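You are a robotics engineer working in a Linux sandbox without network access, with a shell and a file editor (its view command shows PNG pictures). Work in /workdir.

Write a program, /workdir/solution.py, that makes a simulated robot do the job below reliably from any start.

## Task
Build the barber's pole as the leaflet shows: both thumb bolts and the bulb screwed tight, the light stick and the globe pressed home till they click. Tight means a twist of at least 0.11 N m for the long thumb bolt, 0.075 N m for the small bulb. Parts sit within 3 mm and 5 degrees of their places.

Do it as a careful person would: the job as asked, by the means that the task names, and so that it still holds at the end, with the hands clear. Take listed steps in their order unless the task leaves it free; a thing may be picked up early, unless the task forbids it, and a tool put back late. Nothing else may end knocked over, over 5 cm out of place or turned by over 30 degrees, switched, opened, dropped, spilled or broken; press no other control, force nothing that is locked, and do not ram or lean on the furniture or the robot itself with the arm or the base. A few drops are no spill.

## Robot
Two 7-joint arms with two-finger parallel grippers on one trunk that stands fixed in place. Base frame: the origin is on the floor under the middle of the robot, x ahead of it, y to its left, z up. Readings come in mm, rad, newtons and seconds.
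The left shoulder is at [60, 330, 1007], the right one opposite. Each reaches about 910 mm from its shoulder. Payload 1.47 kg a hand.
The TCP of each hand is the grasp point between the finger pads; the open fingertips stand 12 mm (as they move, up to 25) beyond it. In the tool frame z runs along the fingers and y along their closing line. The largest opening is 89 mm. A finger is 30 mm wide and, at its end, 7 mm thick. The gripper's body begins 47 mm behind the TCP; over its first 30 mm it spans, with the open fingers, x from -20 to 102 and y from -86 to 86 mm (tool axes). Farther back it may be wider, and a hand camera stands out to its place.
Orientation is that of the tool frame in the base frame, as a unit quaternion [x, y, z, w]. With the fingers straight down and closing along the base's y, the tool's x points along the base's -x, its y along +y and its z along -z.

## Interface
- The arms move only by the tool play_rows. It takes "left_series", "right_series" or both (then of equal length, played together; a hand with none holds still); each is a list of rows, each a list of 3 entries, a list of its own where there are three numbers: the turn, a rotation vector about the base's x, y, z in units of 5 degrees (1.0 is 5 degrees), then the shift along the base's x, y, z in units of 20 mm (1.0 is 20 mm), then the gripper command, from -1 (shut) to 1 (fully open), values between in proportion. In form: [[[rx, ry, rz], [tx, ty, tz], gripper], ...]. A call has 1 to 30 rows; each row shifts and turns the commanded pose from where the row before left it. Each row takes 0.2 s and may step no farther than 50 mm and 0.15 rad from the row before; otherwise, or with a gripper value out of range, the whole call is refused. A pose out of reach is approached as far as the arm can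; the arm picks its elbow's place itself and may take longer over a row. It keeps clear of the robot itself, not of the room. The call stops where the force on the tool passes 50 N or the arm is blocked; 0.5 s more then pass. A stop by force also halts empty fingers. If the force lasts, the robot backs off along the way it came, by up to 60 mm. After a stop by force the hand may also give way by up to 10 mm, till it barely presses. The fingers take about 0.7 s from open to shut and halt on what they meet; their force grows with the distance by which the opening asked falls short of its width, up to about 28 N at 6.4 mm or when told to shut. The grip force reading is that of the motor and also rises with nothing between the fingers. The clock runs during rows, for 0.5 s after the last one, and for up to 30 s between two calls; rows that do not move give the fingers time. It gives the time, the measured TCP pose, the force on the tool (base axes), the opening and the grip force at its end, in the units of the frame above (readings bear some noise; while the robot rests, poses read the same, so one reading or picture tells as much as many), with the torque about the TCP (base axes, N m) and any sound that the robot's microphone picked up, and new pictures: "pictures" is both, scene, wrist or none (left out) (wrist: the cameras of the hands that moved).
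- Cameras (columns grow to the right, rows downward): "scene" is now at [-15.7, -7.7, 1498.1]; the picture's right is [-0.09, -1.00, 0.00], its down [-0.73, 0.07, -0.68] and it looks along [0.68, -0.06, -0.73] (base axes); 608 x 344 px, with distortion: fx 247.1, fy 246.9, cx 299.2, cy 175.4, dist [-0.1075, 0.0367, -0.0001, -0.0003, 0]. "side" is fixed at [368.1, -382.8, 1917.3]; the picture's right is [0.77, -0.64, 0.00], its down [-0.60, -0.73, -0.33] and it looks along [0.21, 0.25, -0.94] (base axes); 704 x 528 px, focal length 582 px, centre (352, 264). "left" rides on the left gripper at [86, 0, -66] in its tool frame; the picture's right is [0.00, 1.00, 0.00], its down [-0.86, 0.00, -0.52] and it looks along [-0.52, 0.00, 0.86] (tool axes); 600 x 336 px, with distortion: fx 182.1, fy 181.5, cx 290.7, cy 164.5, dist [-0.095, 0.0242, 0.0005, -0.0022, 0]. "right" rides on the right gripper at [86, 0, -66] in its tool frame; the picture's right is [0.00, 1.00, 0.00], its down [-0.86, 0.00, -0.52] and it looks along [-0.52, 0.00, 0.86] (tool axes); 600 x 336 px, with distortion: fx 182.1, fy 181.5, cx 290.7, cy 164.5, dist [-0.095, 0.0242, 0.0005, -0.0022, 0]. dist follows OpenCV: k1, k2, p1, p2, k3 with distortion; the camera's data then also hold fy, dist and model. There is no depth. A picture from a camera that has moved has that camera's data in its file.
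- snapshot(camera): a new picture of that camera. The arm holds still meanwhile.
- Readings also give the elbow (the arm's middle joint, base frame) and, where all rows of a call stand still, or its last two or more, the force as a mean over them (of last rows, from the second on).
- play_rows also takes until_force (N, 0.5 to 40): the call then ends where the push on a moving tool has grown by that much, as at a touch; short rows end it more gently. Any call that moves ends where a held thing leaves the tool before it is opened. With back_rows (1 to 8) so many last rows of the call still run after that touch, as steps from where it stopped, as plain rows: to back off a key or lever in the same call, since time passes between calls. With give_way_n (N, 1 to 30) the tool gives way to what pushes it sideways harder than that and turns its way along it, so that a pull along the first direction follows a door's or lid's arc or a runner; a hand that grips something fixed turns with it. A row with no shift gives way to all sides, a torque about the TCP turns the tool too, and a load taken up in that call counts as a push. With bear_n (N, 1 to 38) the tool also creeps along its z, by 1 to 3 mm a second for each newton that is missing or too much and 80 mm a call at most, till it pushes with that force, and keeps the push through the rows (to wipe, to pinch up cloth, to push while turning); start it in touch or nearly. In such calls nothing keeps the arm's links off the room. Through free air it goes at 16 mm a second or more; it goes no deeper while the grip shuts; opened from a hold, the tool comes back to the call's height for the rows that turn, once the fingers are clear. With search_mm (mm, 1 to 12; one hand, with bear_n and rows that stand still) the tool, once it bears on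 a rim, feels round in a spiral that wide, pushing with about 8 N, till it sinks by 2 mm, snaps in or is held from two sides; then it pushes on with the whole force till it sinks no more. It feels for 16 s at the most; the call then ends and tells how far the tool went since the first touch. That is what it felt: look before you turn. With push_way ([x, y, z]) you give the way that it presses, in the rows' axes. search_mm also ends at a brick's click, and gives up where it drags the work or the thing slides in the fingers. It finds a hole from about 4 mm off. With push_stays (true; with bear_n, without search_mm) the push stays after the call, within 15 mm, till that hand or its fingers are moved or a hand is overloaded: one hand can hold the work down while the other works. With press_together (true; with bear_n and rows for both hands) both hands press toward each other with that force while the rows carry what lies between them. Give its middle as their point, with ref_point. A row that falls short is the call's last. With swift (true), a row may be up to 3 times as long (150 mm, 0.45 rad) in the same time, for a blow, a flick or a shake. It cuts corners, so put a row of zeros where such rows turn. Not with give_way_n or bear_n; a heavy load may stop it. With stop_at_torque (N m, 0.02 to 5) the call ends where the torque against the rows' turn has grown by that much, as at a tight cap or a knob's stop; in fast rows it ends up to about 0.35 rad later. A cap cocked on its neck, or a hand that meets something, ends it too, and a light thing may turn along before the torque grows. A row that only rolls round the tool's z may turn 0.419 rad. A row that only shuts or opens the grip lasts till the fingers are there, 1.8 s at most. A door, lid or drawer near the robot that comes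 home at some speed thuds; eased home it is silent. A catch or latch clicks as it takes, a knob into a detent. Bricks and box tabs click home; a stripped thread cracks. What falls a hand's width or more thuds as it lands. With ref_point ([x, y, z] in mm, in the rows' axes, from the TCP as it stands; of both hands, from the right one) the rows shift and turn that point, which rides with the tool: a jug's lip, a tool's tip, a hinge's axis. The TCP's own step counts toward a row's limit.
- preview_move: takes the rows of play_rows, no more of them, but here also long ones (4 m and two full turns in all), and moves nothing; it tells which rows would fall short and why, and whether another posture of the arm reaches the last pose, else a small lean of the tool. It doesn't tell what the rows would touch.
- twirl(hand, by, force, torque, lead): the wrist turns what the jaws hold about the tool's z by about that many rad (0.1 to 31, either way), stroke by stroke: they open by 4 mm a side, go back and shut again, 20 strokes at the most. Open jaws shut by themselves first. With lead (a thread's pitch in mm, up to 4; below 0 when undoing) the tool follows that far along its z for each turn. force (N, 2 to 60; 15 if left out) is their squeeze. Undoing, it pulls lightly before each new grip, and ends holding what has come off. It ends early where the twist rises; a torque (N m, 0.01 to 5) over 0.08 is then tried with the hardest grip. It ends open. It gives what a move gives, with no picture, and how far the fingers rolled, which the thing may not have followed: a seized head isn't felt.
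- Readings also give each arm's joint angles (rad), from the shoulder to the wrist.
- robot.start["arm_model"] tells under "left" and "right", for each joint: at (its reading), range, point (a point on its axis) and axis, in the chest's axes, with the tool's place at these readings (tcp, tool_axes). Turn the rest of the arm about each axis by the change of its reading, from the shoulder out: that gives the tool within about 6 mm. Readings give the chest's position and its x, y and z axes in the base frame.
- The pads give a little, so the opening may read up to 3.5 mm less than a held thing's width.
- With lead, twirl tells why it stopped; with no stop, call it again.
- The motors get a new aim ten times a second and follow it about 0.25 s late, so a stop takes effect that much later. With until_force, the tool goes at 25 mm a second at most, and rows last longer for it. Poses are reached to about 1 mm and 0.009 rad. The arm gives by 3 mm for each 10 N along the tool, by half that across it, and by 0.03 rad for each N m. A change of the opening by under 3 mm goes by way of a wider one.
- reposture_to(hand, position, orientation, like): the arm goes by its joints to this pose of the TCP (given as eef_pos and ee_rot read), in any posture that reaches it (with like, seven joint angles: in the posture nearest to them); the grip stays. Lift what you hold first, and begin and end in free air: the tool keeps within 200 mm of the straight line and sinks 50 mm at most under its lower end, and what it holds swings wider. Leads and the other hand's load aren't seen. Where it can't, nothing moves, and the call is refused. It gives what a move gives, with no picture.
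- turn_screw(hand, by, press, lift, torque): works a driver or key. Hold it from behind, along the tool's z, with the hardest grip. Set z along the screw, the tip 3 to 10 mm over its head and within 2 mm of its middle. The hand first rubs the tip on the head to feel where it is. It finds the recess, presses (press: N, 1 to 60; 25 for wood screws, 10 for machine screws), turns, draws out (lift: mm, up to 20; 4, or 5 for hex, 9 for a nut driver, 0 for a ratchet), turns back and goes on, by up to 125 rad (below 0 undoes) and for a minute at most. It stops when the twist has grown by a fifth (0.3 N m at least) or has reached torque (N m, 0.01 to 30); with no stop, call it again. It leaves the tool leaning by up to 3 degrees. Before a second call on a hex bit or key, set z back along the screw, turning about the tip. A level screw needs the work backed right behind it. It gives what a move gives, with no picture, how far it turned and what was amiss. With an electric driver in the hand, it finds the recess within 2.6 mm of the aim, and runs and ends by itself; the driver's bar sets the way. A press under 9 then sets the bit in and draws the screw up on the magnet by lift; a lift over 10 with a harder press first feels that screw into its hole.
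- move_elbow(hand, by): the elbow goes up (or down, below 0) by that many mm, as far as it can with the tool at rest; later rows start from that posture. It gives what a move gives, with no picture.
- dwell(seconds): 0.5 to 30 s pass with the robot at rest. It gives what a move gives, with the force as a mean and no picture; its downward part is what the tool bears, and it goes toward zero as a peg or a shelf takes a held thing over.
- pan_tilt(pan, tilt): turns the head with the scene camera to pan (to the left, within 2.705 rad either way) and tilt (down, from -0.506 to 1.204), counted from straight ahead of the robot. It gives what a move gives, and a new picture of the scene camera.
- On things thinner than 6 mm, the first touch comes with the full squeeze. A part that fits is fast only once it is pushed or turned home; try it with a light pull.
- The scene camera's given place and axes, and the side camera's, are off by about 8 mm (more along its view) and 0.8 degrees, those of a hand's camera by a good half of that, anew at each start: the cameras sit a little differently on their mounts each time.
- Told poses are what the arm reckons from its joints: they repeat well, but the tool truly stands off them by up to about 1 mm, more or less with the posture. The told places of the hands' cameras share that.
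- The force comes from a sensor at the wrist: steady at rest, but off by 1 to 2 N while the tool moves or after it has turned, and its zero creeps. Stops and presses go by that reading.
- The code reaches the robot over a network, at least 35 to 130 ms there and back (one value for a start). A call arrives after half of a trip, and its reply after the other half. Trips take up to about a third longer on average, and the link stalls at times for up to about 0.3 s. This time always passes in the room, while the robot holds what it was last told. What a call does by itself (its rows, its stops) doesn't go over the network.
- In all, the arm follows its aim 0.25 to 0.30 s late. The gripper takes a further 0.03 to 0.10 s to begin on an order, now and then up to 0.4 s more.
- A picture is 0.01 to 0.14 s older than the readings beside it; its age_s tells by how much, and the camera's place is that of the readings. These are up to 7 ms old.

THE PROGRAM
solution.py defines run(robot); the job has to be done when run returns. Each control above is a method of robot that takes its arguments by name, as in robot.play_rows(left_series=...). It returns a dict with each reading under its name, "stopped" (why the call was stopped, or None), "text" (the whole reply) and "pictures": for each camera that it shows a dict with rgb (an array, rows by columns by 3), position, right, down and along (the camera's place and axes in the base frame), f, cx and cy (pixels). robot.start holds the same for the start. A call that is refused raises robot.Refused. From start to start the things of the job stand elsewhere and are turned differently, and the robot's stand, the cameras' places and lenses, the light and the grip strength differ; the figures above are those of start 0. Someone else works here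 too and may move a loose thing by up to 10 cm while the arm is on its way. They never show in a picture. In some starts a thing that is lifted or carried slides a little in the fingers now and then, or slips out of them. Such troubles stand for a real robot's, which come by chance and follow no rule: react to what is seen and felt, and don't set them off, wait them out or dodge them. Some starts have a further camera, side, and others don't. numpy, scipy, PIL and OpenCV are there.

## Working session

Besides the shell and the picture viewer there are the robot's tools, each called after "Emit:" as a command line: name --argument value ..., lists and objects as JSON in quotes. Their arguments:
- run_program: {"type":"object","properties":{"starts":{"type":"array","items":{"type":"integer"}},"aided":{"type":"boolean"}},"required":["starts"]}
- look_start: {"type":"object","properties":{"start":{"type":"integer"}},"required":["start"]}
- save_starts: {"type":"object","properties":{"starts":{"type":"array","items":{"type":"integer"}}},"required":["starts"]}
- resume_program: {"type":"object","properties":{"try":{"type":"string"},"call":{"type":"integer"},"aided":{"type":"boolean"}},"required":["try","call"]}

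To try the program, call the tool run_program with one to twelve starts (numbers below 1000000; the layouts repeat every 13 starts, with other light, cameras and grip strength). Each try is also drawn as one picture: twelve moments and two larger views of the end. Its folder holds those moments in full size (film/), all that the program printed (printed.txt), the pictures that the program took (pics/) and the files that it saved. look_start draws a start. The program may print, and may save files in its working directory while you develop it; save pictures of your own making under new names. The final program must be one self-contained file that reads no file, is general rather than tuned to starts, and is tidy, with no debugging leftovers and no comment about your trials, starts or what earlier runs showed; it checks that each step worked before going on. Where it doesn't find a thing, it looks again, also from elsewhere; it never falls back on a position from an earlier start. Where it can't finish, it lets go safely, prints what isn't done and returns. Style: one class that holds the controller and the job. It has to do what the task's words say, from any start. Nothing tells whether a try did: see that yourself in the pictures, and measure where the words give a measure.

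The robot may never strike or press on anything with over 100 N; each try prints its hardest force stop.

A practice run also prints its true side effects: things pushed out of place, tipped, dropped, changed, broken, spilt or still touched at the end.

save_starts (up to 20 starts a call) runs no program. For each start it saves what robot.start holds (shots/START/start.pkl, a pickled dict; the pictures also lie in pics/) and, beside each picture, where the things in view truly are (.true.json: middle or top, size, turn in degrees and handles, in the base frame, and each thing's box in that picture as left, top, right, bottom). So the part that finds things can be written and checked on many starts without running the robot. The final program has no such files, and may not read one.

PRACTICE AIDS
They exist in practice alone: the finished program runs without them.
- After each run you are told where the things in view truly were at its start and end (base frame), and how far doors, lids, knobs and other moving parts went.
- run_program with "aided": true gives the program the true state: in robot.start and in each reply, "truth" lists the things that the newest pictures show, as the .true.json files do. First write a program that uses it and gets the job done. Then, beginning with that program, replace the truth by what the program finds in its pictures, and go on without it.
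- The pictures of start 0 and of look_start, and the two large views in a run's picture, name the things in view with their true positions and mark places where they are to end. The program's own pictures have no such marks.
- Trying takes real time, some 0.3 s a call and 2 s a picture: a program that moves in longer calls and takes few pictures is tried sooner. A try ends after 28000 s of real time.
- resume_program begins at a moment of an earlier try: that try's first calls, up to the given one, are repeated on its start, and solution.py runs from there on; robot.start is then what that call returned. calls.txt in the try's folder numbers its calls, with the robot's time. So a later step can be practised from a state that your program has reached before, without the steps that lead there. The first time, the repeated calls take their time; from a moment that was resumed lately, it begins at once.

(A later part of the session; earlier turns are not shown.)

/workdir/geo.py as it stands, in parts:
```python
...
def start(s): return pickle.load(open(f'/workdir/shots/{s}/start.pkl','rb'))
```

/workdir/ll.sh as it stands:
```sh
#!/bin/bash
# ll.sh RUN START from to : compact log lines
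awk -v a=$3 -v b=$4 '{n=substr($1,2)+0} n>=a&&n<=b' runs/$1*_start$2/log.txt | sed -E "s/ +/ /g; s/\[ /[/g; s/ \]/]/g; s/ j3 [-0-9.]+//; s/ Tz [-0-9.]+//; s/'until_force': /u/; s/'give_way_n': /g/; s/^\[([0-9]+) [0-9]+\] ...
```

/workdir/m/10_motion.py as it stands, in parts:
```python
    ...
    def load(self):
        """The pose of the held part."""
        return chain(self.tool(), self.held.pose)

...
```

Emit:
run_program --starts '[35,36,37,38,39,40,41,42,43,32]' --aided true

```text
start 35: the program ran to its end; ended at 316 s after 216 calls; force stops 0; side effects: none; picture: runs/023_start35/film.png
truly, at the start (base frame, mm): drive ring middle [593.0, 316.0, 750.0], turned -179.0 degrees; striped drum middle [567.0, 177.0, 799.0], turned 166.0 degrees; top bush middle [578.0, 90.0, 748.0], turned 152.0 degrees; clear tube middle [540.0, 248.0, 815.0], turned -116.0 degrees; brass collar middle [694.0, 442.0, 749.0], turned 21.0 degrees; hollow pillar middle [737.0, -226.0, 820.0], turned -86.0 degrees; hollow pillar middle [741.0, -278.0, 820.0], turned -86.0 degrees; pole crown middle [717.0, 204.0, 759.0], turned -67.0 degrees; name plate middle [665.0, -147.0, 766.0], turned -86.0 degrees; light stick middle [677.0, -283.0, 813.0], turned -86.0 degrees; long thumb bolt middle [730.0, -123.0, 835.0], turned -86.0 degrees; long thumb bolt middle [734.0, -174.0, 835.0], turned -86.0 degrees; small bulb middle [876.0, -269.0, 761.0], turned 171.0 degrees; white globe middle [723.0, -442.0, 772.0], turned -6.0 degrees; pole parts stand middle [703.0, -203.0, 774.0], turned -86.0 degrees
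truly, at the end (base frame, mm): drive ring middle [700.0, 9.0, 793.0], turned -120.0 degrees; striped drum middle [617.0, 269.0, 759.0], turned -43.0 degrees; top bush middle [578.0, 90.0, 748.0], turned 152.0 degrees; clear tube middle [540.0, 248.0, 815.0], turned -116.0 degrees; brass collar middle [694.0, 442.0, 749.0], turned 21.0 degrees; hollow pillar middle [737.0, -226.0, 820.0], turned -86.0 degrees; hollow pillar middle [741.0, -278.0, 820.0], turned -86.0 degrees; pole crown middle [715.0, 204.0, 759.0], turned -72.0 degrees; name plate middle [665.0, -147.0, 766.0], turned -86.0 degrees; light stick middle [700.0, 10.0, 847.0], turned -61.0 degrees; long thumb bolt middle [730.0, -122.0, 835.0], turned -86.0 degrees; long thumb bolt middle [733.0, -174.0, 835.0], turned -86.0 degrees; small bulb middle [876.0, -269.0, 761.0], turned 171.0 degrees; white globe middle [723.0, -442.0, 772.0], turned -6.0 degrees; pole base middle [700.0, 10.0, 769.0], turned -90.0 degrees; pole parts stand middle [702.0, -202.0, 774.0], turned -86.0 degrees
the drum slipped from the fingers
FAILED drum RuntimeError('the drum is not to be seen')

start 36: the program ran to its end; ended at 707 s after 448 calls; force stops 0; side effects: bp collar is still touched; picture: runs/023_start36/film.png
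truly, at the start (base frame, mm): drive ring middle [586.0, 307.0, 750.0], turned 97.0 degrees; striped drum middle [719.0, 345.0, 799.0], turned -14.0 degrees; top bush middle [817.0, -1.0, 748.0], turned 34.0 degrees; clear tube middle [590.0, 396.0, 815.0], turned 109.0 degrees; brass collar middle [588.0, 189.0, 749.0], turned 75.0 degrees; hollow pillar middle [749.0, -257.0, 820.0], turned -119.0 degrees; hollow pillar middle [724.0, -302.0, 820.0], turned -119.0 degrees; pole crown middle [726.0, 153.0, 759.0], turned 164.0 degrees; name plate middle [731.0, -152.0, 766.0], turned -119.0 degrees; light stick middle [667.0, -272.0, 813.0], turned -119.0 degrees; long thumb bolt middle [799.0, -166.0, 835.0], turned -119.0 degrees; long thumb bolt middle [774.0, -211.0, 835.0], turned -119.0 degrees; small bulb middle [607.0, -436.0, 761.0], turned 21.0 degrees; white globe middle [589.0, -332.0, 772.0], turned -179.0 degrees; pomade tin lid middle [132.0, -500.0, 1127.0], turned 180.0 degrees; pomade tin middle [132.0, -500.0, 1119.0], turned 180.0 degrees
truly, at the end (base frame, mm): drive ring middle [700.0, 9.0, 793.0], turned 56.0 degrees; striped drum middle [699.0, 9.0, 847.0], turned -44.0 degrees; top bush middle [700.0, 9.0, 908.0], turned 23.0 degrees; clear tube middle [700.0, 9.0, 851.0], turned 55.0 degrees; brass collar middle [645.0, 41.0, 956.0], turned 54.0 degrees; hollow pillar middle [749.0, -257.0, 820.0], turned -119.0 degrees; hollow pillar middle [724.0, -302.0, 820.0], turned -119.0 degrees; pole crown middle [726.0, 153.0, 759.0], turned 164.0 degrees; name plate middle [731.0, -152.0, 766.0], turned -119.0 degrees; light stick middle [700.0, 10.0, 847.0], turned -90.0 degrees; long thumb bolt middle [799.0, -166.0, 835.0], turned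 -119.0 degrees; long thumb bolt middle [774.0, -211.0, 835.0], turned -119.0 degrees; small bulb middle [607.0, -436.0, 761.0], turned 21.0 degrees; white globe middle [589.0, -332.0, 772.0], turned -179.0 degrees; pole base middle [700.0, 10.0, 769.0], turned -90.0 degrees; pole parts stand middle [732.0, -218.0, 774.0], turned -119.0 degrees
FAILED collar RuntimeError('the collar does not go into its place')

start 37: the program ran to its end; ended at 693 s after 478 calls; force stops 0; side effects: bp collar is still touched; picture: runs/023_start37/film.png
truly, at the start (base frame, mm): drive ring middle [707.0, 243.0, 750.0], turned -150.0 degrees; striped drum middle [786.0, 238.0, 799.0], turned 126.0 degrees; top bush middle [625.0, 321.0, 748.0], turned -47.0 degrees; clear tube middle [678.0, 455.0, 815.0], turned -68.0 degrees; brass collar middle [540.0, 334.0, 749.0], turned 120.0 degrees; hollow pillar middle [607.0, -293.0, 820.0], turned -111.0 degrees; hollow pillar middle [589.0, -342.0, 820.0], turned -111.0 degrees; pole crown middle [591.0, 161.0, 759.0], turned 119.0 degrees; name plate middle [575.0, -191.0, 766.0], turned -111.0 degrees; light stick middle [529.0, -319.0, 813.0], turned -111.0 degrees; long thumb bolt middle [644.0, -196.0, 835.0], turned -111.0 degrees; long thumb bolt middle [626.0, -245.0, 835.0], turned -111.0 degrees; small bulb middle [853.0, -228.0, 761.0], turned -49.0 degrees; white globe middle [549.0, -60.0, 772.0], turned -154.0 degrees; pole parts stand middle [586.0, -257.0, 774.0], turned -111.0 degrees; pole base middle [700.0, 10.0, 769.0], turned -90.0 degrees
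truly, at the end (base frame, mm): drive ring middle [700.0, 10.0, 793.0], turned -159.0 degrees; striped drum middle [700.0, 10.0, 847.0], turned 105.0 degrees; top bush middle [701.0, 10.0, 908.0], turned -92.0 degrees; clear tube middle [701.0, 9.0, 851.0], turned -135.0 degrees; brass collar middle [646.0, 42.0, 955.0], turned 90.0 degrees; hollow pillar middle [607.0, -293.0, 820.0], turned -111.0 degrees; hollow pillar middle [589.0, -342.0, 820.0], turned -111.0 degrees; pole crown middle [591.0, 161.0, 759.0], turned 119.0 degrees; name plate middle [575.0, -191.0, 766.0], turned -111.0 degrees; light stick middle [700.0, 10.0, 847.0], turned -80.0 degrees; long thumb bolt middle [644.0, -196.0, 835.0], turned -111.0 degrees; long thumb bolt middle [626.0, -245.0, 835.0], turned -111.0 degrees; small bulb middle [853.0, -228.0, 761.0], turned -49.0 degrees; white globe middle [549.0, -60.0, 772.0], turned -154.0 degrees; pole base middle [700.0, 10.0, 769.0], turned -90.0 degrees; pole parts stand middle [585.0, -257.0, 774.0], turned -111.0 degrees
FAILED collar RuntimeError('the collar does not go into its place')

start 38: the program ran to its end; ended at 653 s after 446 calls; force stops 0; side effects: none; picture: runs/023_start38/film.png
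truly, at the start (base frame, mm): drive ring middle [616.0, 284.0, 750.0], turned -88.0 degrees; striped drum middle [539.0, 42.0, 799.0], turned 72.0 degrees; top bush middle [634.0, 219.0, 748.0], turned -159.0 degrees; clear tube middle [821.0, 309.0, 815.0], turned -84.0 degrees; brass collar middle [572.0, 118.0, 749.0], turned -75.0 degrees; hollow pillar middle [710.0, -333.0, 820.0], turned -115.0 degrees; hollow pillar middle [688.0, -381.0, 820.0], turned -115.0 degrees; pole crown middle [727.0, 112.0, 759.0], turned 131.0 degrees; name plate middle [685.0, -229.0, 766.0], turned -115.0 degrees; light stick middle [630.0, -354.0, 813.0], turned -115.0 degrees; long thumb bolt middle [754.0, -239.0, 835.0], turned -115.0 degrees; long thumb bolt middle [732.0, -286.0, 835.0], turned -115.0 degrees; small bulb middle [580.0, -68.0, 761.0], turned 43.0 degrees; white globe middle [545.0, -233.0, 772.0], turned 153.0 degrees; pole base middle [700.0, -40.0, 769.0], turned -90.0 degrees; pole parts stand middle [691.0, -296.0, 774.0], turned -115.0 degrees
truly, at the end (base frame, mm): drive ring middle [700.0, -40.0, 793.0], turned -108.0 degrees; striped drum middle [700.0, -40.0, 847.0], turned 71.0 degrees; top bush middle [700.0, -40.0, 908.0], turned -178.0 degrees; clear tube middle [701.0, -40.0, 851.0], turned -115.0 degrees; brass collar middle [701.0, -40.0, 785.0], turned -87.0 degrees; hollow pillar middle [700.0, -86.0, 855.0], turned -110.0 degrees; hollow pillar middle [700.0, 5.0, 855.0], turned -107.0 degrees; pole crown middle [700.0, -40.0, 939.0], turned 89.0 degrees; name plate middle [686.0, -230.0, 766.0], turned -115.0 degrees; light stick middle [700.0, -40.0, 847.0], turned -89.0 degrees; long thumb bolt middle [609.0, -336.0, 752.0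], turned -93.0 degrees; long thumb bolt middle [700.0, 5.0, 869.0], turned -55.0 degrees; small bulb middle [580.0, -68.0, 761.0], turned 43.0 degrees; white globe middle [545.0, -231.0, 772.0], turned 154.0 degrees; pop screen middle [660.0, 496.0, 824.0], turned -90.0 degrees; square post middle [690.0, 554.0, 819.0], turned -90.0 degrees
the bolt 2 slipped from the fingers
FAILED bolt 2 RuntimeError('the bolt 2 is not to be seen')

start 39: the program did not end by itself; ended at 174 s after 101 calls; force stops 0; side effects: none; picture: runs/023_start39/film.png
truly, at the start (base frame, mm): drive ring middle [808.0, 61.0, 750.0], turned -63.0 degrees; striped drum middle [782.0, 293.0, 799.0], turned 36.0 degrees; top bush middle [585.0, 223.0, 748.0], turned 89.0 degrees; clear tube middle [571.0, 105.0, 815.0], turned 90.0 degrees; brass collar middle [579.0, 309.0, 749.0], turned 114.0 degrees; hollow pillar middle [714.0, -345.0, 820.0], turned -77.0 degrees; hollow pillar middle [726.0, -395.0, 820.0], turned -77.0 degrees; pole crown middle [573.0, -36.0, 759.0], turned -82.0 degrees; name plate middle [631.0, -278.0, 766.0], turned -77.0 degrees; light stick middle [664.0, -410.0, 813.0], turned -77.0 degrees; long thumb bolt middle [691.0, -243.0, 835.0], turned -77.0 degrees; long thumb bolt middle [703.0, -294.0, 835.0], turned -77.0 degrees; small bulb middle [588.0, -164.0, 761.0], turned -116.0 degrees; white globe middle [743.0, -527.0, 772.0], turned 67.0 degrees
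truly, at the end (base frame, mm): drive ring middle [808.0, 61.0, 750.0], turned -63.0 degrees; striped drum middle [782.0, 293.0, 799.0], turned 36.0 degrees; top bush middle [585.0, 223.0, 748.0], turned 89.0 degrees; clear tube middle [571.0, 105.0, 815.0], turned 90.0 degrees; brass collar middle [579.0, 309.0, 749.0], turned 114.0 degrees; hollow pillar middle [714.0, -345.0, 820.0], turned -77.0 degrees; hollow pillar middle [726.0, -395.0, 820.0], turned -77.0 degrees; pole crown middle [573.0, -36.0, 759.0], turned -82.0 degrees; name plate middle [631.0, -278.0, 766.0], turned -77.0 degrees; light stick middle [664.0, -410.0, 813.0], turned -77.0 degrees; long thumb bolt middle [691.0, -243.0, 835.0], turned -77.0 degrees; long thumb bolt middle [703.0, -294.0, 835.0], turned -77.0 degrees; small bulb middle [588.0, -164.0, 761.0], turned -116.0 degrees; white globe middle [743.0, -527.0, 772.0], turned 67.0 degrees; pole base middle [700.0, -90.0, 769.0], turned -90.0 degrees; pole parts stand middle [676.0, -327.0, 774.0], turned -77.0 degrees

start 40: the program ran to its end; ended at 737 s after 593 calls; force stops 1, the hardest at 66 N; side effects: bp collar is still touched; picture: runs/023_start40/film.png
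truly, at the start (base frame, mm): drive ring middle [660.0, 352.0, 750.0], turned 75.0 degrees; striped drum middle [915.0, 311.0, 799.0], turned -173.0 degrees; top bush middle [579.0, 66.0, 748.0], turned 120.0 degrees; clear tube middle [740.0, 280.0, 815.0], turned 66.0 degrees; brass collar middle [557.0, 202.0, 749.0], turned 122.0 degrees; hollow pillar middle [721.0, -392.0, 820.0], turned -106.0 degrees; hollow pillar middle [706.0, -442.0, 820.0], turned -106.0 degrees; pole crown middle [693.0, 168.0, 759.0], turned 161.0 degrees; name plate middle [681.0, -293.0, 766.0], turned -106.0 degrees; light stick middle [645.0, -424.0, 813.0], turned -106.0 degrees; long thumb bolt middle [750.0, -293.0, 835.0], turned -106.0 degrees; long thumb bolt middle [735.0, -342.0, 835.0], turned -106.0 degrees; small bulb middle [620.0, -183.0, 761.0], turned -99.0 degrees; white globe middle [750.0, -179.0, 772.0], turned -9.0 degrees
truly, at the end (base frame, mm): drive ring middle [701.0, -40.0, 793.0], turned 60.0 degrees; striped drum middle [701.0, -40.0, 847.0], turned 157.0 degrees; top bush middle [701.0, -40.0, 908.0], turned 107.0 degrees; clear tube middle [700.0, -41.0, 851.0], turned 34.0 degrees; brass collar middle [645.0, -9.0, 957.0], turned 103.0 degrees; hollow pillar middle [720.0, -392.0, 820.0], turned -107.0 degrees; hollow pillar middle [705.0, -442.0, 820.0], turned -107.0 degrees; pole crown middle [693.0, 168.0, 759.0], turned 161.0 degrees; name plate middle [681.0, -293.0, 766.0], turned -107.0 degrees; light stick middle [700.0, -40.0, 847.0], turned -80.0 degrees; long thumb bolt middle [750.0, -292.0, 835.0], turned -107.0 degrees; long thumb bolt middle [735.0, -342.0, 835.0], turned -107.0 degrees; small bulb middle [620.0, -183.0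, 761.0], turned -99.0 degrees; white globe middle [750.0, -179.0, 772.0], turned -9.0 degrees; pole base middle [700.0, -40.0, 769.0], turned -90.0 degrees; pole leaflet middle [967.0, 47.0, 873.0], turned -75.0 degrees
FAILED collar RuntimeError('the collar does not go into its place')

start 41: the program ran to its end; ended at 662 s after 451 calls; force stops 0; side effects: bp collar is still touched; picture: runs/023_start41/film.png
truly, at the start (base frame, mm): drive ring middle [608.0, 335.0, 750.0], turned 22.0 degrees; striped drum middle [700.0, 300.0, 799.0], turned -157.0 degrees; top bush middle [547.0, 141.0, 748.0], turned 40.0 degrees; clear tube middle [698.0, 407.0, 815.0], turned 150.0 degrees; brass collar middle [542.0, 233.0, 749.0], turned -74.0 degrees; hollow pillar middle [714.0, -310.0, 820.0], turned -96.0 degrees; hollow pillar middle [709.0, -362.0, 820.0], turned -96.0 degrees; pole crown middle [706.0, 158.0, 759.0], turned -157.0 degrees; name plate middle [657.0, -220.0, 766.0], turned -96.0 degrees; light stick middle [646.0, -356.0, 813.0], turned -96.0 degrees; long thumb bolt middle [724.0, -207.0, 835.0], turned -96.0 degrees; long thumb bolt middle [719.0, -259.0, 835.0], turned -96.0 degrees; small bulb middle [847.0, -191.0, 761.0], turned -31.0 degrees; white globe middle [561.0, -149.0, 772.0], turned 134.0 degrees
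truly, at the end (base frame, mm): drive ring middle [700.0, 10.0, 793.0], turned 1.0 degrees; striped drum middle [700.0, 10.0, 847.0], turned 173.0 degrees; top bush middle [700.0, 10.0, 908.0], turned 27.0 degrees; clear tube middle [701.0, 9.0, 851.0], turned 112.0 degrees; brass collar middle [644.0, 41.0, 955.0], turned -88.0 degrees; hollow pillar middle [714.0, -310.0, 820.0], turned -96.0 degrees; hollow pillar middle [709.0, -362.0, 820.0], turned -96.0 degrees; pole crown middle [706.0, 158.0, 759.0], turned -157.0 degrees; name plate middle [657.0, -220.0, 766.0], turned -96.0 degrees; light stick middle [700.0, 10.0, 847.0], turned -60.0 degrees; long thumb bolt middle [725.0, -207.0, 835.0], turned -96.0 degrees; long thumb bolt middle [719.0, -258.0, 835.0], turned -96.0 degrees; small bulb middle [847.0, -191.0, 761.0], turned -31.0 degrees; white globe middle [561.0, -149.0, 772.0], turned 134.0 degrees; pole base middle [700.0, 10.0, 769.0], turned -90.0 degrees; pole leaflet middle [953.0, 137.0, 873.0], turned -98.0 degrees
FAILED collar RuntimeError('the collar does not go into its place')

start 42: the program ran to its end; ended at 980 s after 653 calls; force stops 0; side effects: none; picture: runs/023_start42/film.png
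truly, at the start (base frame, mm): drive ring middle [573.0, 279.0, 750.0], turned -13.0 degrees; striped drum middle [569.0, -5.0, 799.0], turned 164.0 degrees; top bush middle [749.0, 462.0, 748.0], turned -92.0 degrees; clear tube middle [591.0, 168.0, 815.0], turned 82.0 degrees; brass collar middle [674.0, 323.0, 749.0], turned -176.0 degrees; hollow pillar middle [734.0, -291.0, 820.0], turned -90.0 degrees; hollow pillar middle [734.0, -343.0, 820.0], turned -90.0 degrees; pole crown middle [712.0, 172.0, 759.0], turned -25.0 degrees; name plate middle [668.0, -207.0, 766.0], turned -90.0 degrees; light stick middle [670.0, -343.0, 813.0], turned -90.0 degrees; long thumb bolt middle [734.0, -187.0, 835.0], turned -90.0 degrees; long thumb bolt middle [734.0, -239.0, 835.0], turned -90.0 degrees; small bulb middle [867.0, -238.0, 761.0], turned -153.0 degrees; white globe middle [567.0, -163.0, 772.0], turned 97.0 degrees; pole base middle [700.0, 10.0, 769.0], turned -90.0 degrees; pop screen middle [660.0, 546.0, 824.0], turned -90.0 degrees
truly, at the end (base frame, mm): drive ring middle [700.0, 10.0, 793.0], turned -24.0 degrees; striped drum middle [699.0, 11.0, 847.0], turned 163.0 degrees; top bush middle [700.0, 11.0, 908.0], turned -173.0 degrees; clear tube middle [701.0, 10.0, 851.0], turned 70.0 degrees; brass collar middle [701.0, 11.0, 785.0], turned 155.0 degrees; hollow pillar middle [699.0, -35.0, 855.0], turned -110.0 degrees; hollow pillar middle [701.0, 55.0, 855.0], turned -80.0 degrees; pole crown middle [700.0, 10.0, 939.0], turned -91.0 degrees; name plate middle [643.0, 10.0, 793.0], turned -91.0 degrees; light stick middle [700.0, 10.0, 847.0], turned -60.0 degrees; long thumb bolt middle [700.0, -35.0, 865.0], turned -107.0 degrees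; long thumb bolt middle [701.0, 55.0, 865.0], turned -90.0 degrees; small bulb middle [700.0, 10.0, 966.0], turned -134.0 degrees; white globe middle [700.0, 10.0, 976.0], turned 117.0 degrees; pop screen middle [660.0, 546.0, 824.0], turned -90.0 degrees; pole parts stand middle [701.0, -264.0, 774.0], turned -90.0 degrees
the crown is not where it was
done {'pillar 2': 10, 'plate': 14}

start 43: the program ran to its end; ended at 550 s after 404 calls; force stops 0; side effects: paste was pushed out of place; bp collar is still touched; picture: runs/023_start43/film.png
truly, at the start (base frame, mm): drive ring middle [781.0, -158.0, 750.0], turned -112.0 degrees; striped drum middle [822.0, -266.0, 799.0], turned 97.0 degrees; top bush middle [732.0, -223.0, 748.0], turned 77.0 degrees; clear tube middle [636.0, -227.0, 815.0], turned -133.0 degrees; brass collar middle [728.0, -48.0, 749.0], turned -68.0 degrees; hollow pillar middle [285.0, -576.0, 820.0], turned -131.0 degrees; hollow pillar middle [251.0, -615.0, 820.0], turned -131.0 degrees; pole crown middle [727.0, -370.0, 759.0], turned -12.0 degrees; name plate middle [289.0, -469.0, 766.0], turned -131.0 degrees; light stick middle [202.0, -573.0, 813.0], turned -131.0 degrees; long thumb bolt middle [352.0, -497.0, 835.0], turned -131.0 degrees; long thumb bolt middle [318.0, -536.0, 835.0], turned -131.0 degrees; small bulb middle [402.0, -719.0, 761.0], turned -117.0 degrees; white globe middle [499.0, -309.0, 772.0], turned -90.0 degrees; pole parts stand middle [277.0, -534.0, 774.0], turned -131.0 degrees
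truly, at the end (base frame, mm): drive ring middle [537.0, -452.0, 793.0], turned -122.0 degrees; striped drum middle [537.0, -452.0, 847.0], turned 77.0 degrees; top bush middle [537.0, -452.0, 908.0], turned 58.0 degrees; clear tube middle [537.0, -453.0, 851.0], turned -159.0 degrees; brass collar middle [476.0, -437.0, 955.0], turned -114.0 degrees; hollow pillar middle [285.0, -576.0, 820.0], turned -131.0 degrees; hollow pillar middle [251.0, -615.0, 820.0], turned -131.0 degrees; pole crown middle [727.0, -370.0, 759.0], turned -12.0 degrees; name plate middle [289.0, -469.0, 766.0], turned -131.0 degrees; light stick middle [537.0, -453.0, 847.0], turned -16.0 degrees; long thumb bolt middle [352.0, -497.0, 835.0], turned -131.0 degrees; long thumb bolt middle [318.0, -536.0, 835.0], turned -131.0 degrees; small bulb middle [402.0, -719.0, 761.0], turned -117.0 degrees; white globe middle [499.0, -309.0, 772.0], turned -90.0 degrees; pole base middle [537.0, -453.0, 769.0], turned -135.0 degrees; pole parts stand middle [277.0, -535.0, 774.0], turned -131.0 degrees
FAILED collar RuntimeError('the collar does not go into its place')

start 32: the program did not end by itself; ended at 180 s after 101 calls; force stops 0; side effects: none; picture: runs/023_start32/film.png
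truly, at the start (base frame, mm): drive ring middle [774.0, 307.0, 750.0], turned 105.0 degrees; striped drum middle [701.0, 81.0, 799.0], turned 168.0 degrees; top bush middle [575.0, 63.0, 748.0], turned 32.0 degrees; clear tube middle [561.0, 272.0, 815.0], turned 28.0 degrees; brass collar middle [700.0, 178.0, 749.0], turned 108.0 degrees; hollow pillar middle [648.0, -397.0, 820.0], turned -90.0 degrees; hollow pillar middle [648.0, -449.0, 820.0], turned -90.0 degrees; pole crown middle [548.0, -129.0, 759.0], turned 169.0 degrees; name plate middle [582.0, -313.0, 766.0], turned -90.0 degrees; light stick middle [584.0, -449.0, 813.0], turned -90.0 degrees; long thumb bolt middle [648.0, -293.0, 835.0], turned -90.0 degrees; long thumb bolt middle [648.0, -345.0, 835.0], turned -90.0 degrees; small bulb middle [843.0, -140.0, 761.0], turned 27.0 degrees; white globe middle [791.0, -341.0, 772.0], turned 35.0 degrees; pole parts stand middle [615.0, -371.0, 774.0], turned -90.0 degrees
truly, at the end (base frame, mm): drive ring middle [774.0, 307.0, 750.0], turned 105.0 degrees; striped drum middle [701.0, 81.0, 799.0], turned 168.0 degrees; top bush middle [575.0, 63.0, 748.0], turned 32.0 degrees; clear tube middle [561.0, 272.0, 815.0], turned 28.0 degrees; brass collar middle [700.0, 178.0, 749.0], turned 108.0 degrees; hollow pillar middle [648.0, -397.0, 820.0], turned -90.0 degrees; hollow pillar middle [648.0, -449.0, 820.0], turned -90.0 degrees; pole crown middle [548.0, -129.0, 759.0], turned 169.0 degrees; name plate middle [582.0, -313.0, 766.0], turned -90.0 degrees; light stick middle [584.0, -449.0, 813.0], turned -90.0 degrees; long thumb bolt middle [648.0, -293.0, 835.0], turned -90.0 degrees; long thumb bolt middle [648.0, -345.0, 835.0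], turned -90.0 degrees; small bulb middle [843.0, -140.0, 761.0], turned 27.0 degrees; white globe middle [791.0, -341.0, 772.0], turned 35.0 degrees; pole base middle [700.0, -90.0, 769.0], turned -90.0 degrees; pole leaflet middle [1004.0, -41.0, 873.0], turned -81.0 degrees
```

```bash
cd /workdir; tail -n 2 runs/023_start39/log.txt | cut -c1-100; cat runs/023_start39/printed.txt | tail -3; tail -n 2 runs/023_start39/calls.txt | cut -c1-100; grep -h shelf runs/023*/log.txt | tr '\n' ' '; n=$(grep 'mouth' runs/023_start41/log.txt | sed -n 6p | sed -E 's/^\[([0-9]+).*/\1/'); echo; bash ll.sh 023 41 $n $((n+9)) 130
```

```text
[99 172]    . l repo  [ 704.   -93.7 1002.5] F [-1.2  1.  -0.3] Tz -0.03 gap 88.7 0.1 j3 0.012  
[100 174]    . l play  [703.9 -93.9 840.3] F [-1.9  1.3 -0.3] Tz -0.02 gap 88.7 0.1 j3 -0.016  
100 174.0 s play_rows
101 174.2 s snapshot
[216 316] shelf (192, 139) [448 706] shelf (201, 140) [478 693] shelf (206, 27) [446 652] shelf (219, 283) [593 737] shelf (214, 139) [451 662] shelf (192, 5) [653 980] shelf (178, 314) [404 550] shelf (108, 155) 
272 hold collar 0.83 [642.8 41.6 949.3] tilt [0.1 0.3] yaw -19.7 T[1.2 0.4 -0.3] t0
272 pole base 0.46 [698.8 9.8 739.4] tilt [0 0] yaw 0.6 T[1.2 0.2 0.6] t0
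272 mouth base 0.00 [699.2 10.4 739.4] tilt [0 0] yaw 0.1 T[0.8 -0.4 0.6] t0
273 l {u5} [696.1 12.1 972.5] F [0.1 0 -0.4] gap 58.8 21.8 foot [-0.2 0.5 205.2] T[1.1 -0.5 -0.6] t0 
274 l {u3} [696.7 11.4 968.3] F [-0.1 -0.1 -0.6] gap 58.8 22.2 foot [0.4 -0.3 201] T[1.5 0.2 -0.4] t0 
275 l {u3} [696.8 11.7 962.2] F [0 0 -0.4] gap 58.8 22.0 foot [0.5 0.1 194.9] T[1.4 -0.1 -0.3] t0 
276 l {u3} [697.1 12.5 957.3] F [-0.1 0.1 -0.6] gap 58.8 21.9 foot [0.8 0.8 190] T[1.1 0.1 -0.4] t0 
277 l {u3} [696.5 11.8 877] F [-0.1 0.1 0.3] gap 58.8 21.6 foot [0.2 0.2 109.7] T[1.7 -0.2 -0.1] t0 STOP stopped in row 23 (left h
278 l {u4, g1} [696.8 11.7 876.8] F [-0.2 0.1 -0.4] gap 58.8 22.0 foot [0.6 -0.1 109.5] T[1.3 -0 -0.9] t1 STOP stopped in row 3 (l
279 l [696.8 11.4 878.8] F [0.2 0 -0.4] gap 58.8 22.3 foot [0.6 -0.3 111.5] T[1.3 0.2 -0.9] t1 
280 l [697.9 11.5 879.1] F [-0.3 0 -0.4] gap 58.8 22.0 foot [1.7 -0.3 111.8] T[1.2 0.2 -0.2] t1 
281 l {u3} [697.6 11.7 876.5] F [-0.2 0.1 -0.1] gap 58.8 21.4 foot [1.4 -0 109.2] T[1.5 -0.1 -0.6] t1 STOP stopped in row 3 (left 
```

```bash
cd /workdir && for s in 35 38; do n=$(grep 'left the tool' runs/023_start$s/log.txt | head -1| sed -E 's/^\[([0-9]+).*/\1/'); bash ll.sh 023 $s $((n-1)) $((n+1)) 110; done; python t8.py 023 2>/dev/null| grep -E '^   ' | awk '{k=$1; sub(/:.*/,"",k); k=k $2 $3; if(!(k in S)) print; S[k]=1}' | cut -c1-100
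```

```text
172 r [565.2 173.9 1055] F [-0.1 0.1 -0.2] gap 37.2 1.0 foot [-134.8 166.1 207.3] T[-1.4 -1.4 -11.9] t0 
173 MOVED striped drum [566 176 994] [617 269 759] tilt 90 tcp [591.8 110.6 1055.8]
173 HEARD thud, thud
173 r [591.8 110.6 1055.8] F [0.9 -1.2 -0.2] gap 0.0 22.3 STOP stopped in row 4 (right hand): the held thing l
174  r repo [509.6 -330.2 1087.1] F [0.5 0.1 -0.1] gap 0.0 23.0 
400 r [746.4 -240.3 990.4] F [0.1 -0.1 -0.7] gap 19.6 25.7 foot [55.2 -198.9 83.5] T[2.4 0.1 -0.3] t0 
401 r [747 -240.3 1138.5] F [0.6 -0.3 -0.3] gap 0.0 21.1 STOP stopped in row 6 (right hand): the held thing le
402  r repo [585.5 -261 1037.8] F [0.3 0.1 0] gap 0.0 20.7 
     43:76 ring err [-2.2  0.1  0.1] slid [ 0.2 -0.1 -0.3] sc 0.59 tilt 0 [-0.1  0.1]
     36:148 stick err [-2.5  0.1 -1.2] slid [ 0.6 -0.3 -0.3] sc 0.38 tilt 0 [-0.1 -0. ]
     40:147 stick err [-2.9 -0.4 -2.2] slid [-1.2  0.5 -0.1] sc 0.44 tilt 0 [ 0.3 -0.1]
     43:107 stick err [ 1.8 -0.2 -6.7] slid [ 0.1 -0.  -0.1] sc 0.29 tilt 0 [ 0.1 -0.1]
     36:213 bush err [-2.7 -0.6 -2.3] slid [ 0.1 -1.1  0.3] sc 0.58 tilt 0 [0.2 0. ]
     43:197 tube err [-1.7 -0.6 -0.7] slid [-0.2 -0.5 -4.5] sc 0.46 tilt 1 [-0.3  0. ]
     38:291 pillar 1 err [ 2.3 -0.2  0.2] slid [-0.4 -0.3 -2.6] sc 0.69 tilt 0 [0.  0.2]
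     42:609 plate err [-4.1 -0.2  0.5] slid [ 0.2 -0.2  0.5] sc 0.40 tilt 0 [0.1 0. ]
```

```bash
cd /workdir && grep -h 'PLAN collar' runs/021_start28/log.txt runs/023_start4[0-3]/log.txt; grep -E '^\[27[0-9] ' runs/021_start28/log.txt | grep until | tail -2 | cut -c1-170; ls runs/023_start41/pics | tail -3; python - <<'EOF'
import cv2,glob
f=sorted(glob.glob('/workdir/runs/023_start41/film/*')); print([x[-9:] for x in f],cv2.imread(f[0]).shape)
EOF
grep -E '^\[(277|300) ' runs/023_start41/log.txt | cut -c1-20; free -m | head -2
```

```text
[252 377] PLAN collar left lean 55 take -10 put -30 1.6s clutter 68
[399 528] PLAN collar left lean 50 take -10 put -30 1.9s clutter 69
[257 417] PLAN collar left lean 50 take -10 put -30 1.8s clutter 72
[246 375] PLAN collar left lean 55 take -0 put -30 1.6s clutter 69
[210 339] PLAN collar right lean 55 take 25 put 30 0.9s clutter 79
[272 408]    . l play {'until_force': 3} [697.7  11.8 848.8] F [0.1 0.1 0. ] Tz -0.02 gap 58.8 28.2 j3 0.117 foot [ 0.5  0.1 80.6] T[ 0.3  0.2 -0.2] y-5 t0 
[273 409]    . l play {'until_force': 3} [697.7  12.1 835.5] F [-0.1  0.  -0.5] Tz 0.01 gap 58.8 27.8 j3 0.113 foot [ 0.5  0.4 67.3] T[ 0.3 -0.1  0.1] y-5 t0 
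372_left.png
435_left.json
435_left.png
['00_0s.png', '1_28s.png', '2_54s.png', '3_82s.png', '_128s.png', '_176s.png', '_222s.png', '_278s.png', '_347s.png', '_452s.png', '_557s.png', '_662s.png'] (400, 640, 3)
[277 451]    . l pla
[300 476]    . l pla
               total        used        free      shared  buff/cache   available
Mem:            3984         333        3202          13         674        3651
```

```bash
cd /workdir && dmesg 2>/dev/null | grep -i -E 'oom|killed' | tail -2 | cut -c1-150; grep '   \. ' runs/023_start43/log.txt | sed -E 's/^\[([0-9]+) .* \. (.) (....)[^[]*\[([^]]*)\].* j3 ([-0-9.]+).*/\1 \3 \4 \5/' | awk '($6>0.35||$6<-0.35)&&($6-l>0.1||l-$6>0.1)||($1>=154&&$1<=156){print} {l=$6}' | head -12; grep -E 'REFUSED|blocked' runs/023*/log.txt | cut -c1-120 | head -5; bash ll.sh 023 43 227 228 120; grep -E 'STOP' runs/023_start40/log.txt | grep -v until | cut -c1-260
```

```text
75 play  476.9 -458.4  854.1 -0.585
87 play  534.7 -452.2 1003.1 -0.501
155 play  407.1 -419.5 1001.8 -0.337
156 repo  733.3 -221.5 1001.4 0.017
214 play 725.5 -48.7 823.5 0.499
227 r {u3} [536.3 -452 966.8] F [0.5 0.2 -0.3] gap 58.0 26.7 foot [-0.8 0.2 200.1] T[-1.9 0.1 -0.1] t1 
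228 r {u3} [536.3 -451.7 961.2] F [-0.5 0.2 -0.6] gap 58.0 26.1 foot [-1.1 0.4 194.4] T[-1.8 -0.2 -0.5] t1 
[3 8]    . r play  [ 252.7 -547.8  975.1] F [-2.3  1.2 -1.4] Tz -0.04 gap 88.7 0.0 j3 0.117  STOP stopped in row 3 (right hand): the force on the tool passed its limit at 66 N (the readings are from after the stop); the commanded pose is now the me
```

```bash
cd /workdir && python - <<'EOF'
import pickle,numpy as np
np.set_printoptions(precision=2,suppress=True)
rec=pickle.load(open('runs/023_start43/rec.pkl','rb')); L={}
for r in rec:
    for t in r['truth']:
        if t['centre'][2]>1000 and t['centre'][0]<100 or 'past' in t['name']: L.setdefault((t['name'],tuple(t['centre'])),r['label'])
print(L)
for s in range(13):
    st=pickle.load(open(f'shots/{s}/start.pkl','rb')); print(s,np.array(st['left_eef_pos']).round().astype(int),np.array(st['right_eef_pos']).round().astype(int),end='; ')
EOF
echo; bash ll.sh 023 43 230 231 120; python - <<'EOF'
import cv2,glob,numpy as np
f=sorted(glob.glob('/workdir/runs/023_start43/film/*')); print([x.split('/')[-1] for x in f])
cv2.imwrite('/workdir/v/a.png',np.hstack([(255*(cv2.imread(x)[280:,520:]/255.)**.5).astype('uint8') for x in f]))
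EOF
```

```text
{}
0 [ 384   76 1056] [ 287 -660 1024]; 1 [ 452  102 1025] [ 395 -243 1098]; 2 [ 376  111 1072] [ 433 -249 1096]; 3 [ 384   76 1098] [ 437 -299  989]; 4 [ 387  -57 1098] [ 384 -533 1098]; 5 [ 431  168 1015] [ 253 -551 1058]; 6 [ 440  144 1060] [ 314 -639 1073]; 7 [ 451  106 1036] [ 372 -275 1088]; 8 [ 390   33 1050] [ 385 -307 1086]; 9 [ 378  104 1080] [ 421 -191 1059]; 10 [ 437  151 1066] [ 473 -297  990]; 11 [ 430  168 1037] [ 266 -540 1099]; 12 [ 375  111 1068] [ 397 -239 1083]; 
230 r {u3} [536 -452.9 877.6] F [-0.1 0.3 0] gap 58.0 26.1 foot [-0.4 -0.7 110.9] T[-1.6 0 -0.9] t1 STOP stopped in row 
231 r {u4, g1} [536.3 -452.9 877.4] F [0 -0.4 -0.4] gap 58.0 26.1 foot [-0.2 -0.4 110.7] T[-1.9 0 -0.7] t1 STOP stopped 
['00_0s.png', '01_29s.png', '02_49s.png', '03_101s.png', '04_129s.png', '05_166s.png', '06_196s.png', '07_246s.png', '08_306s.png', '09_379s.png', '10_445s.png', '11_550s.png']
```

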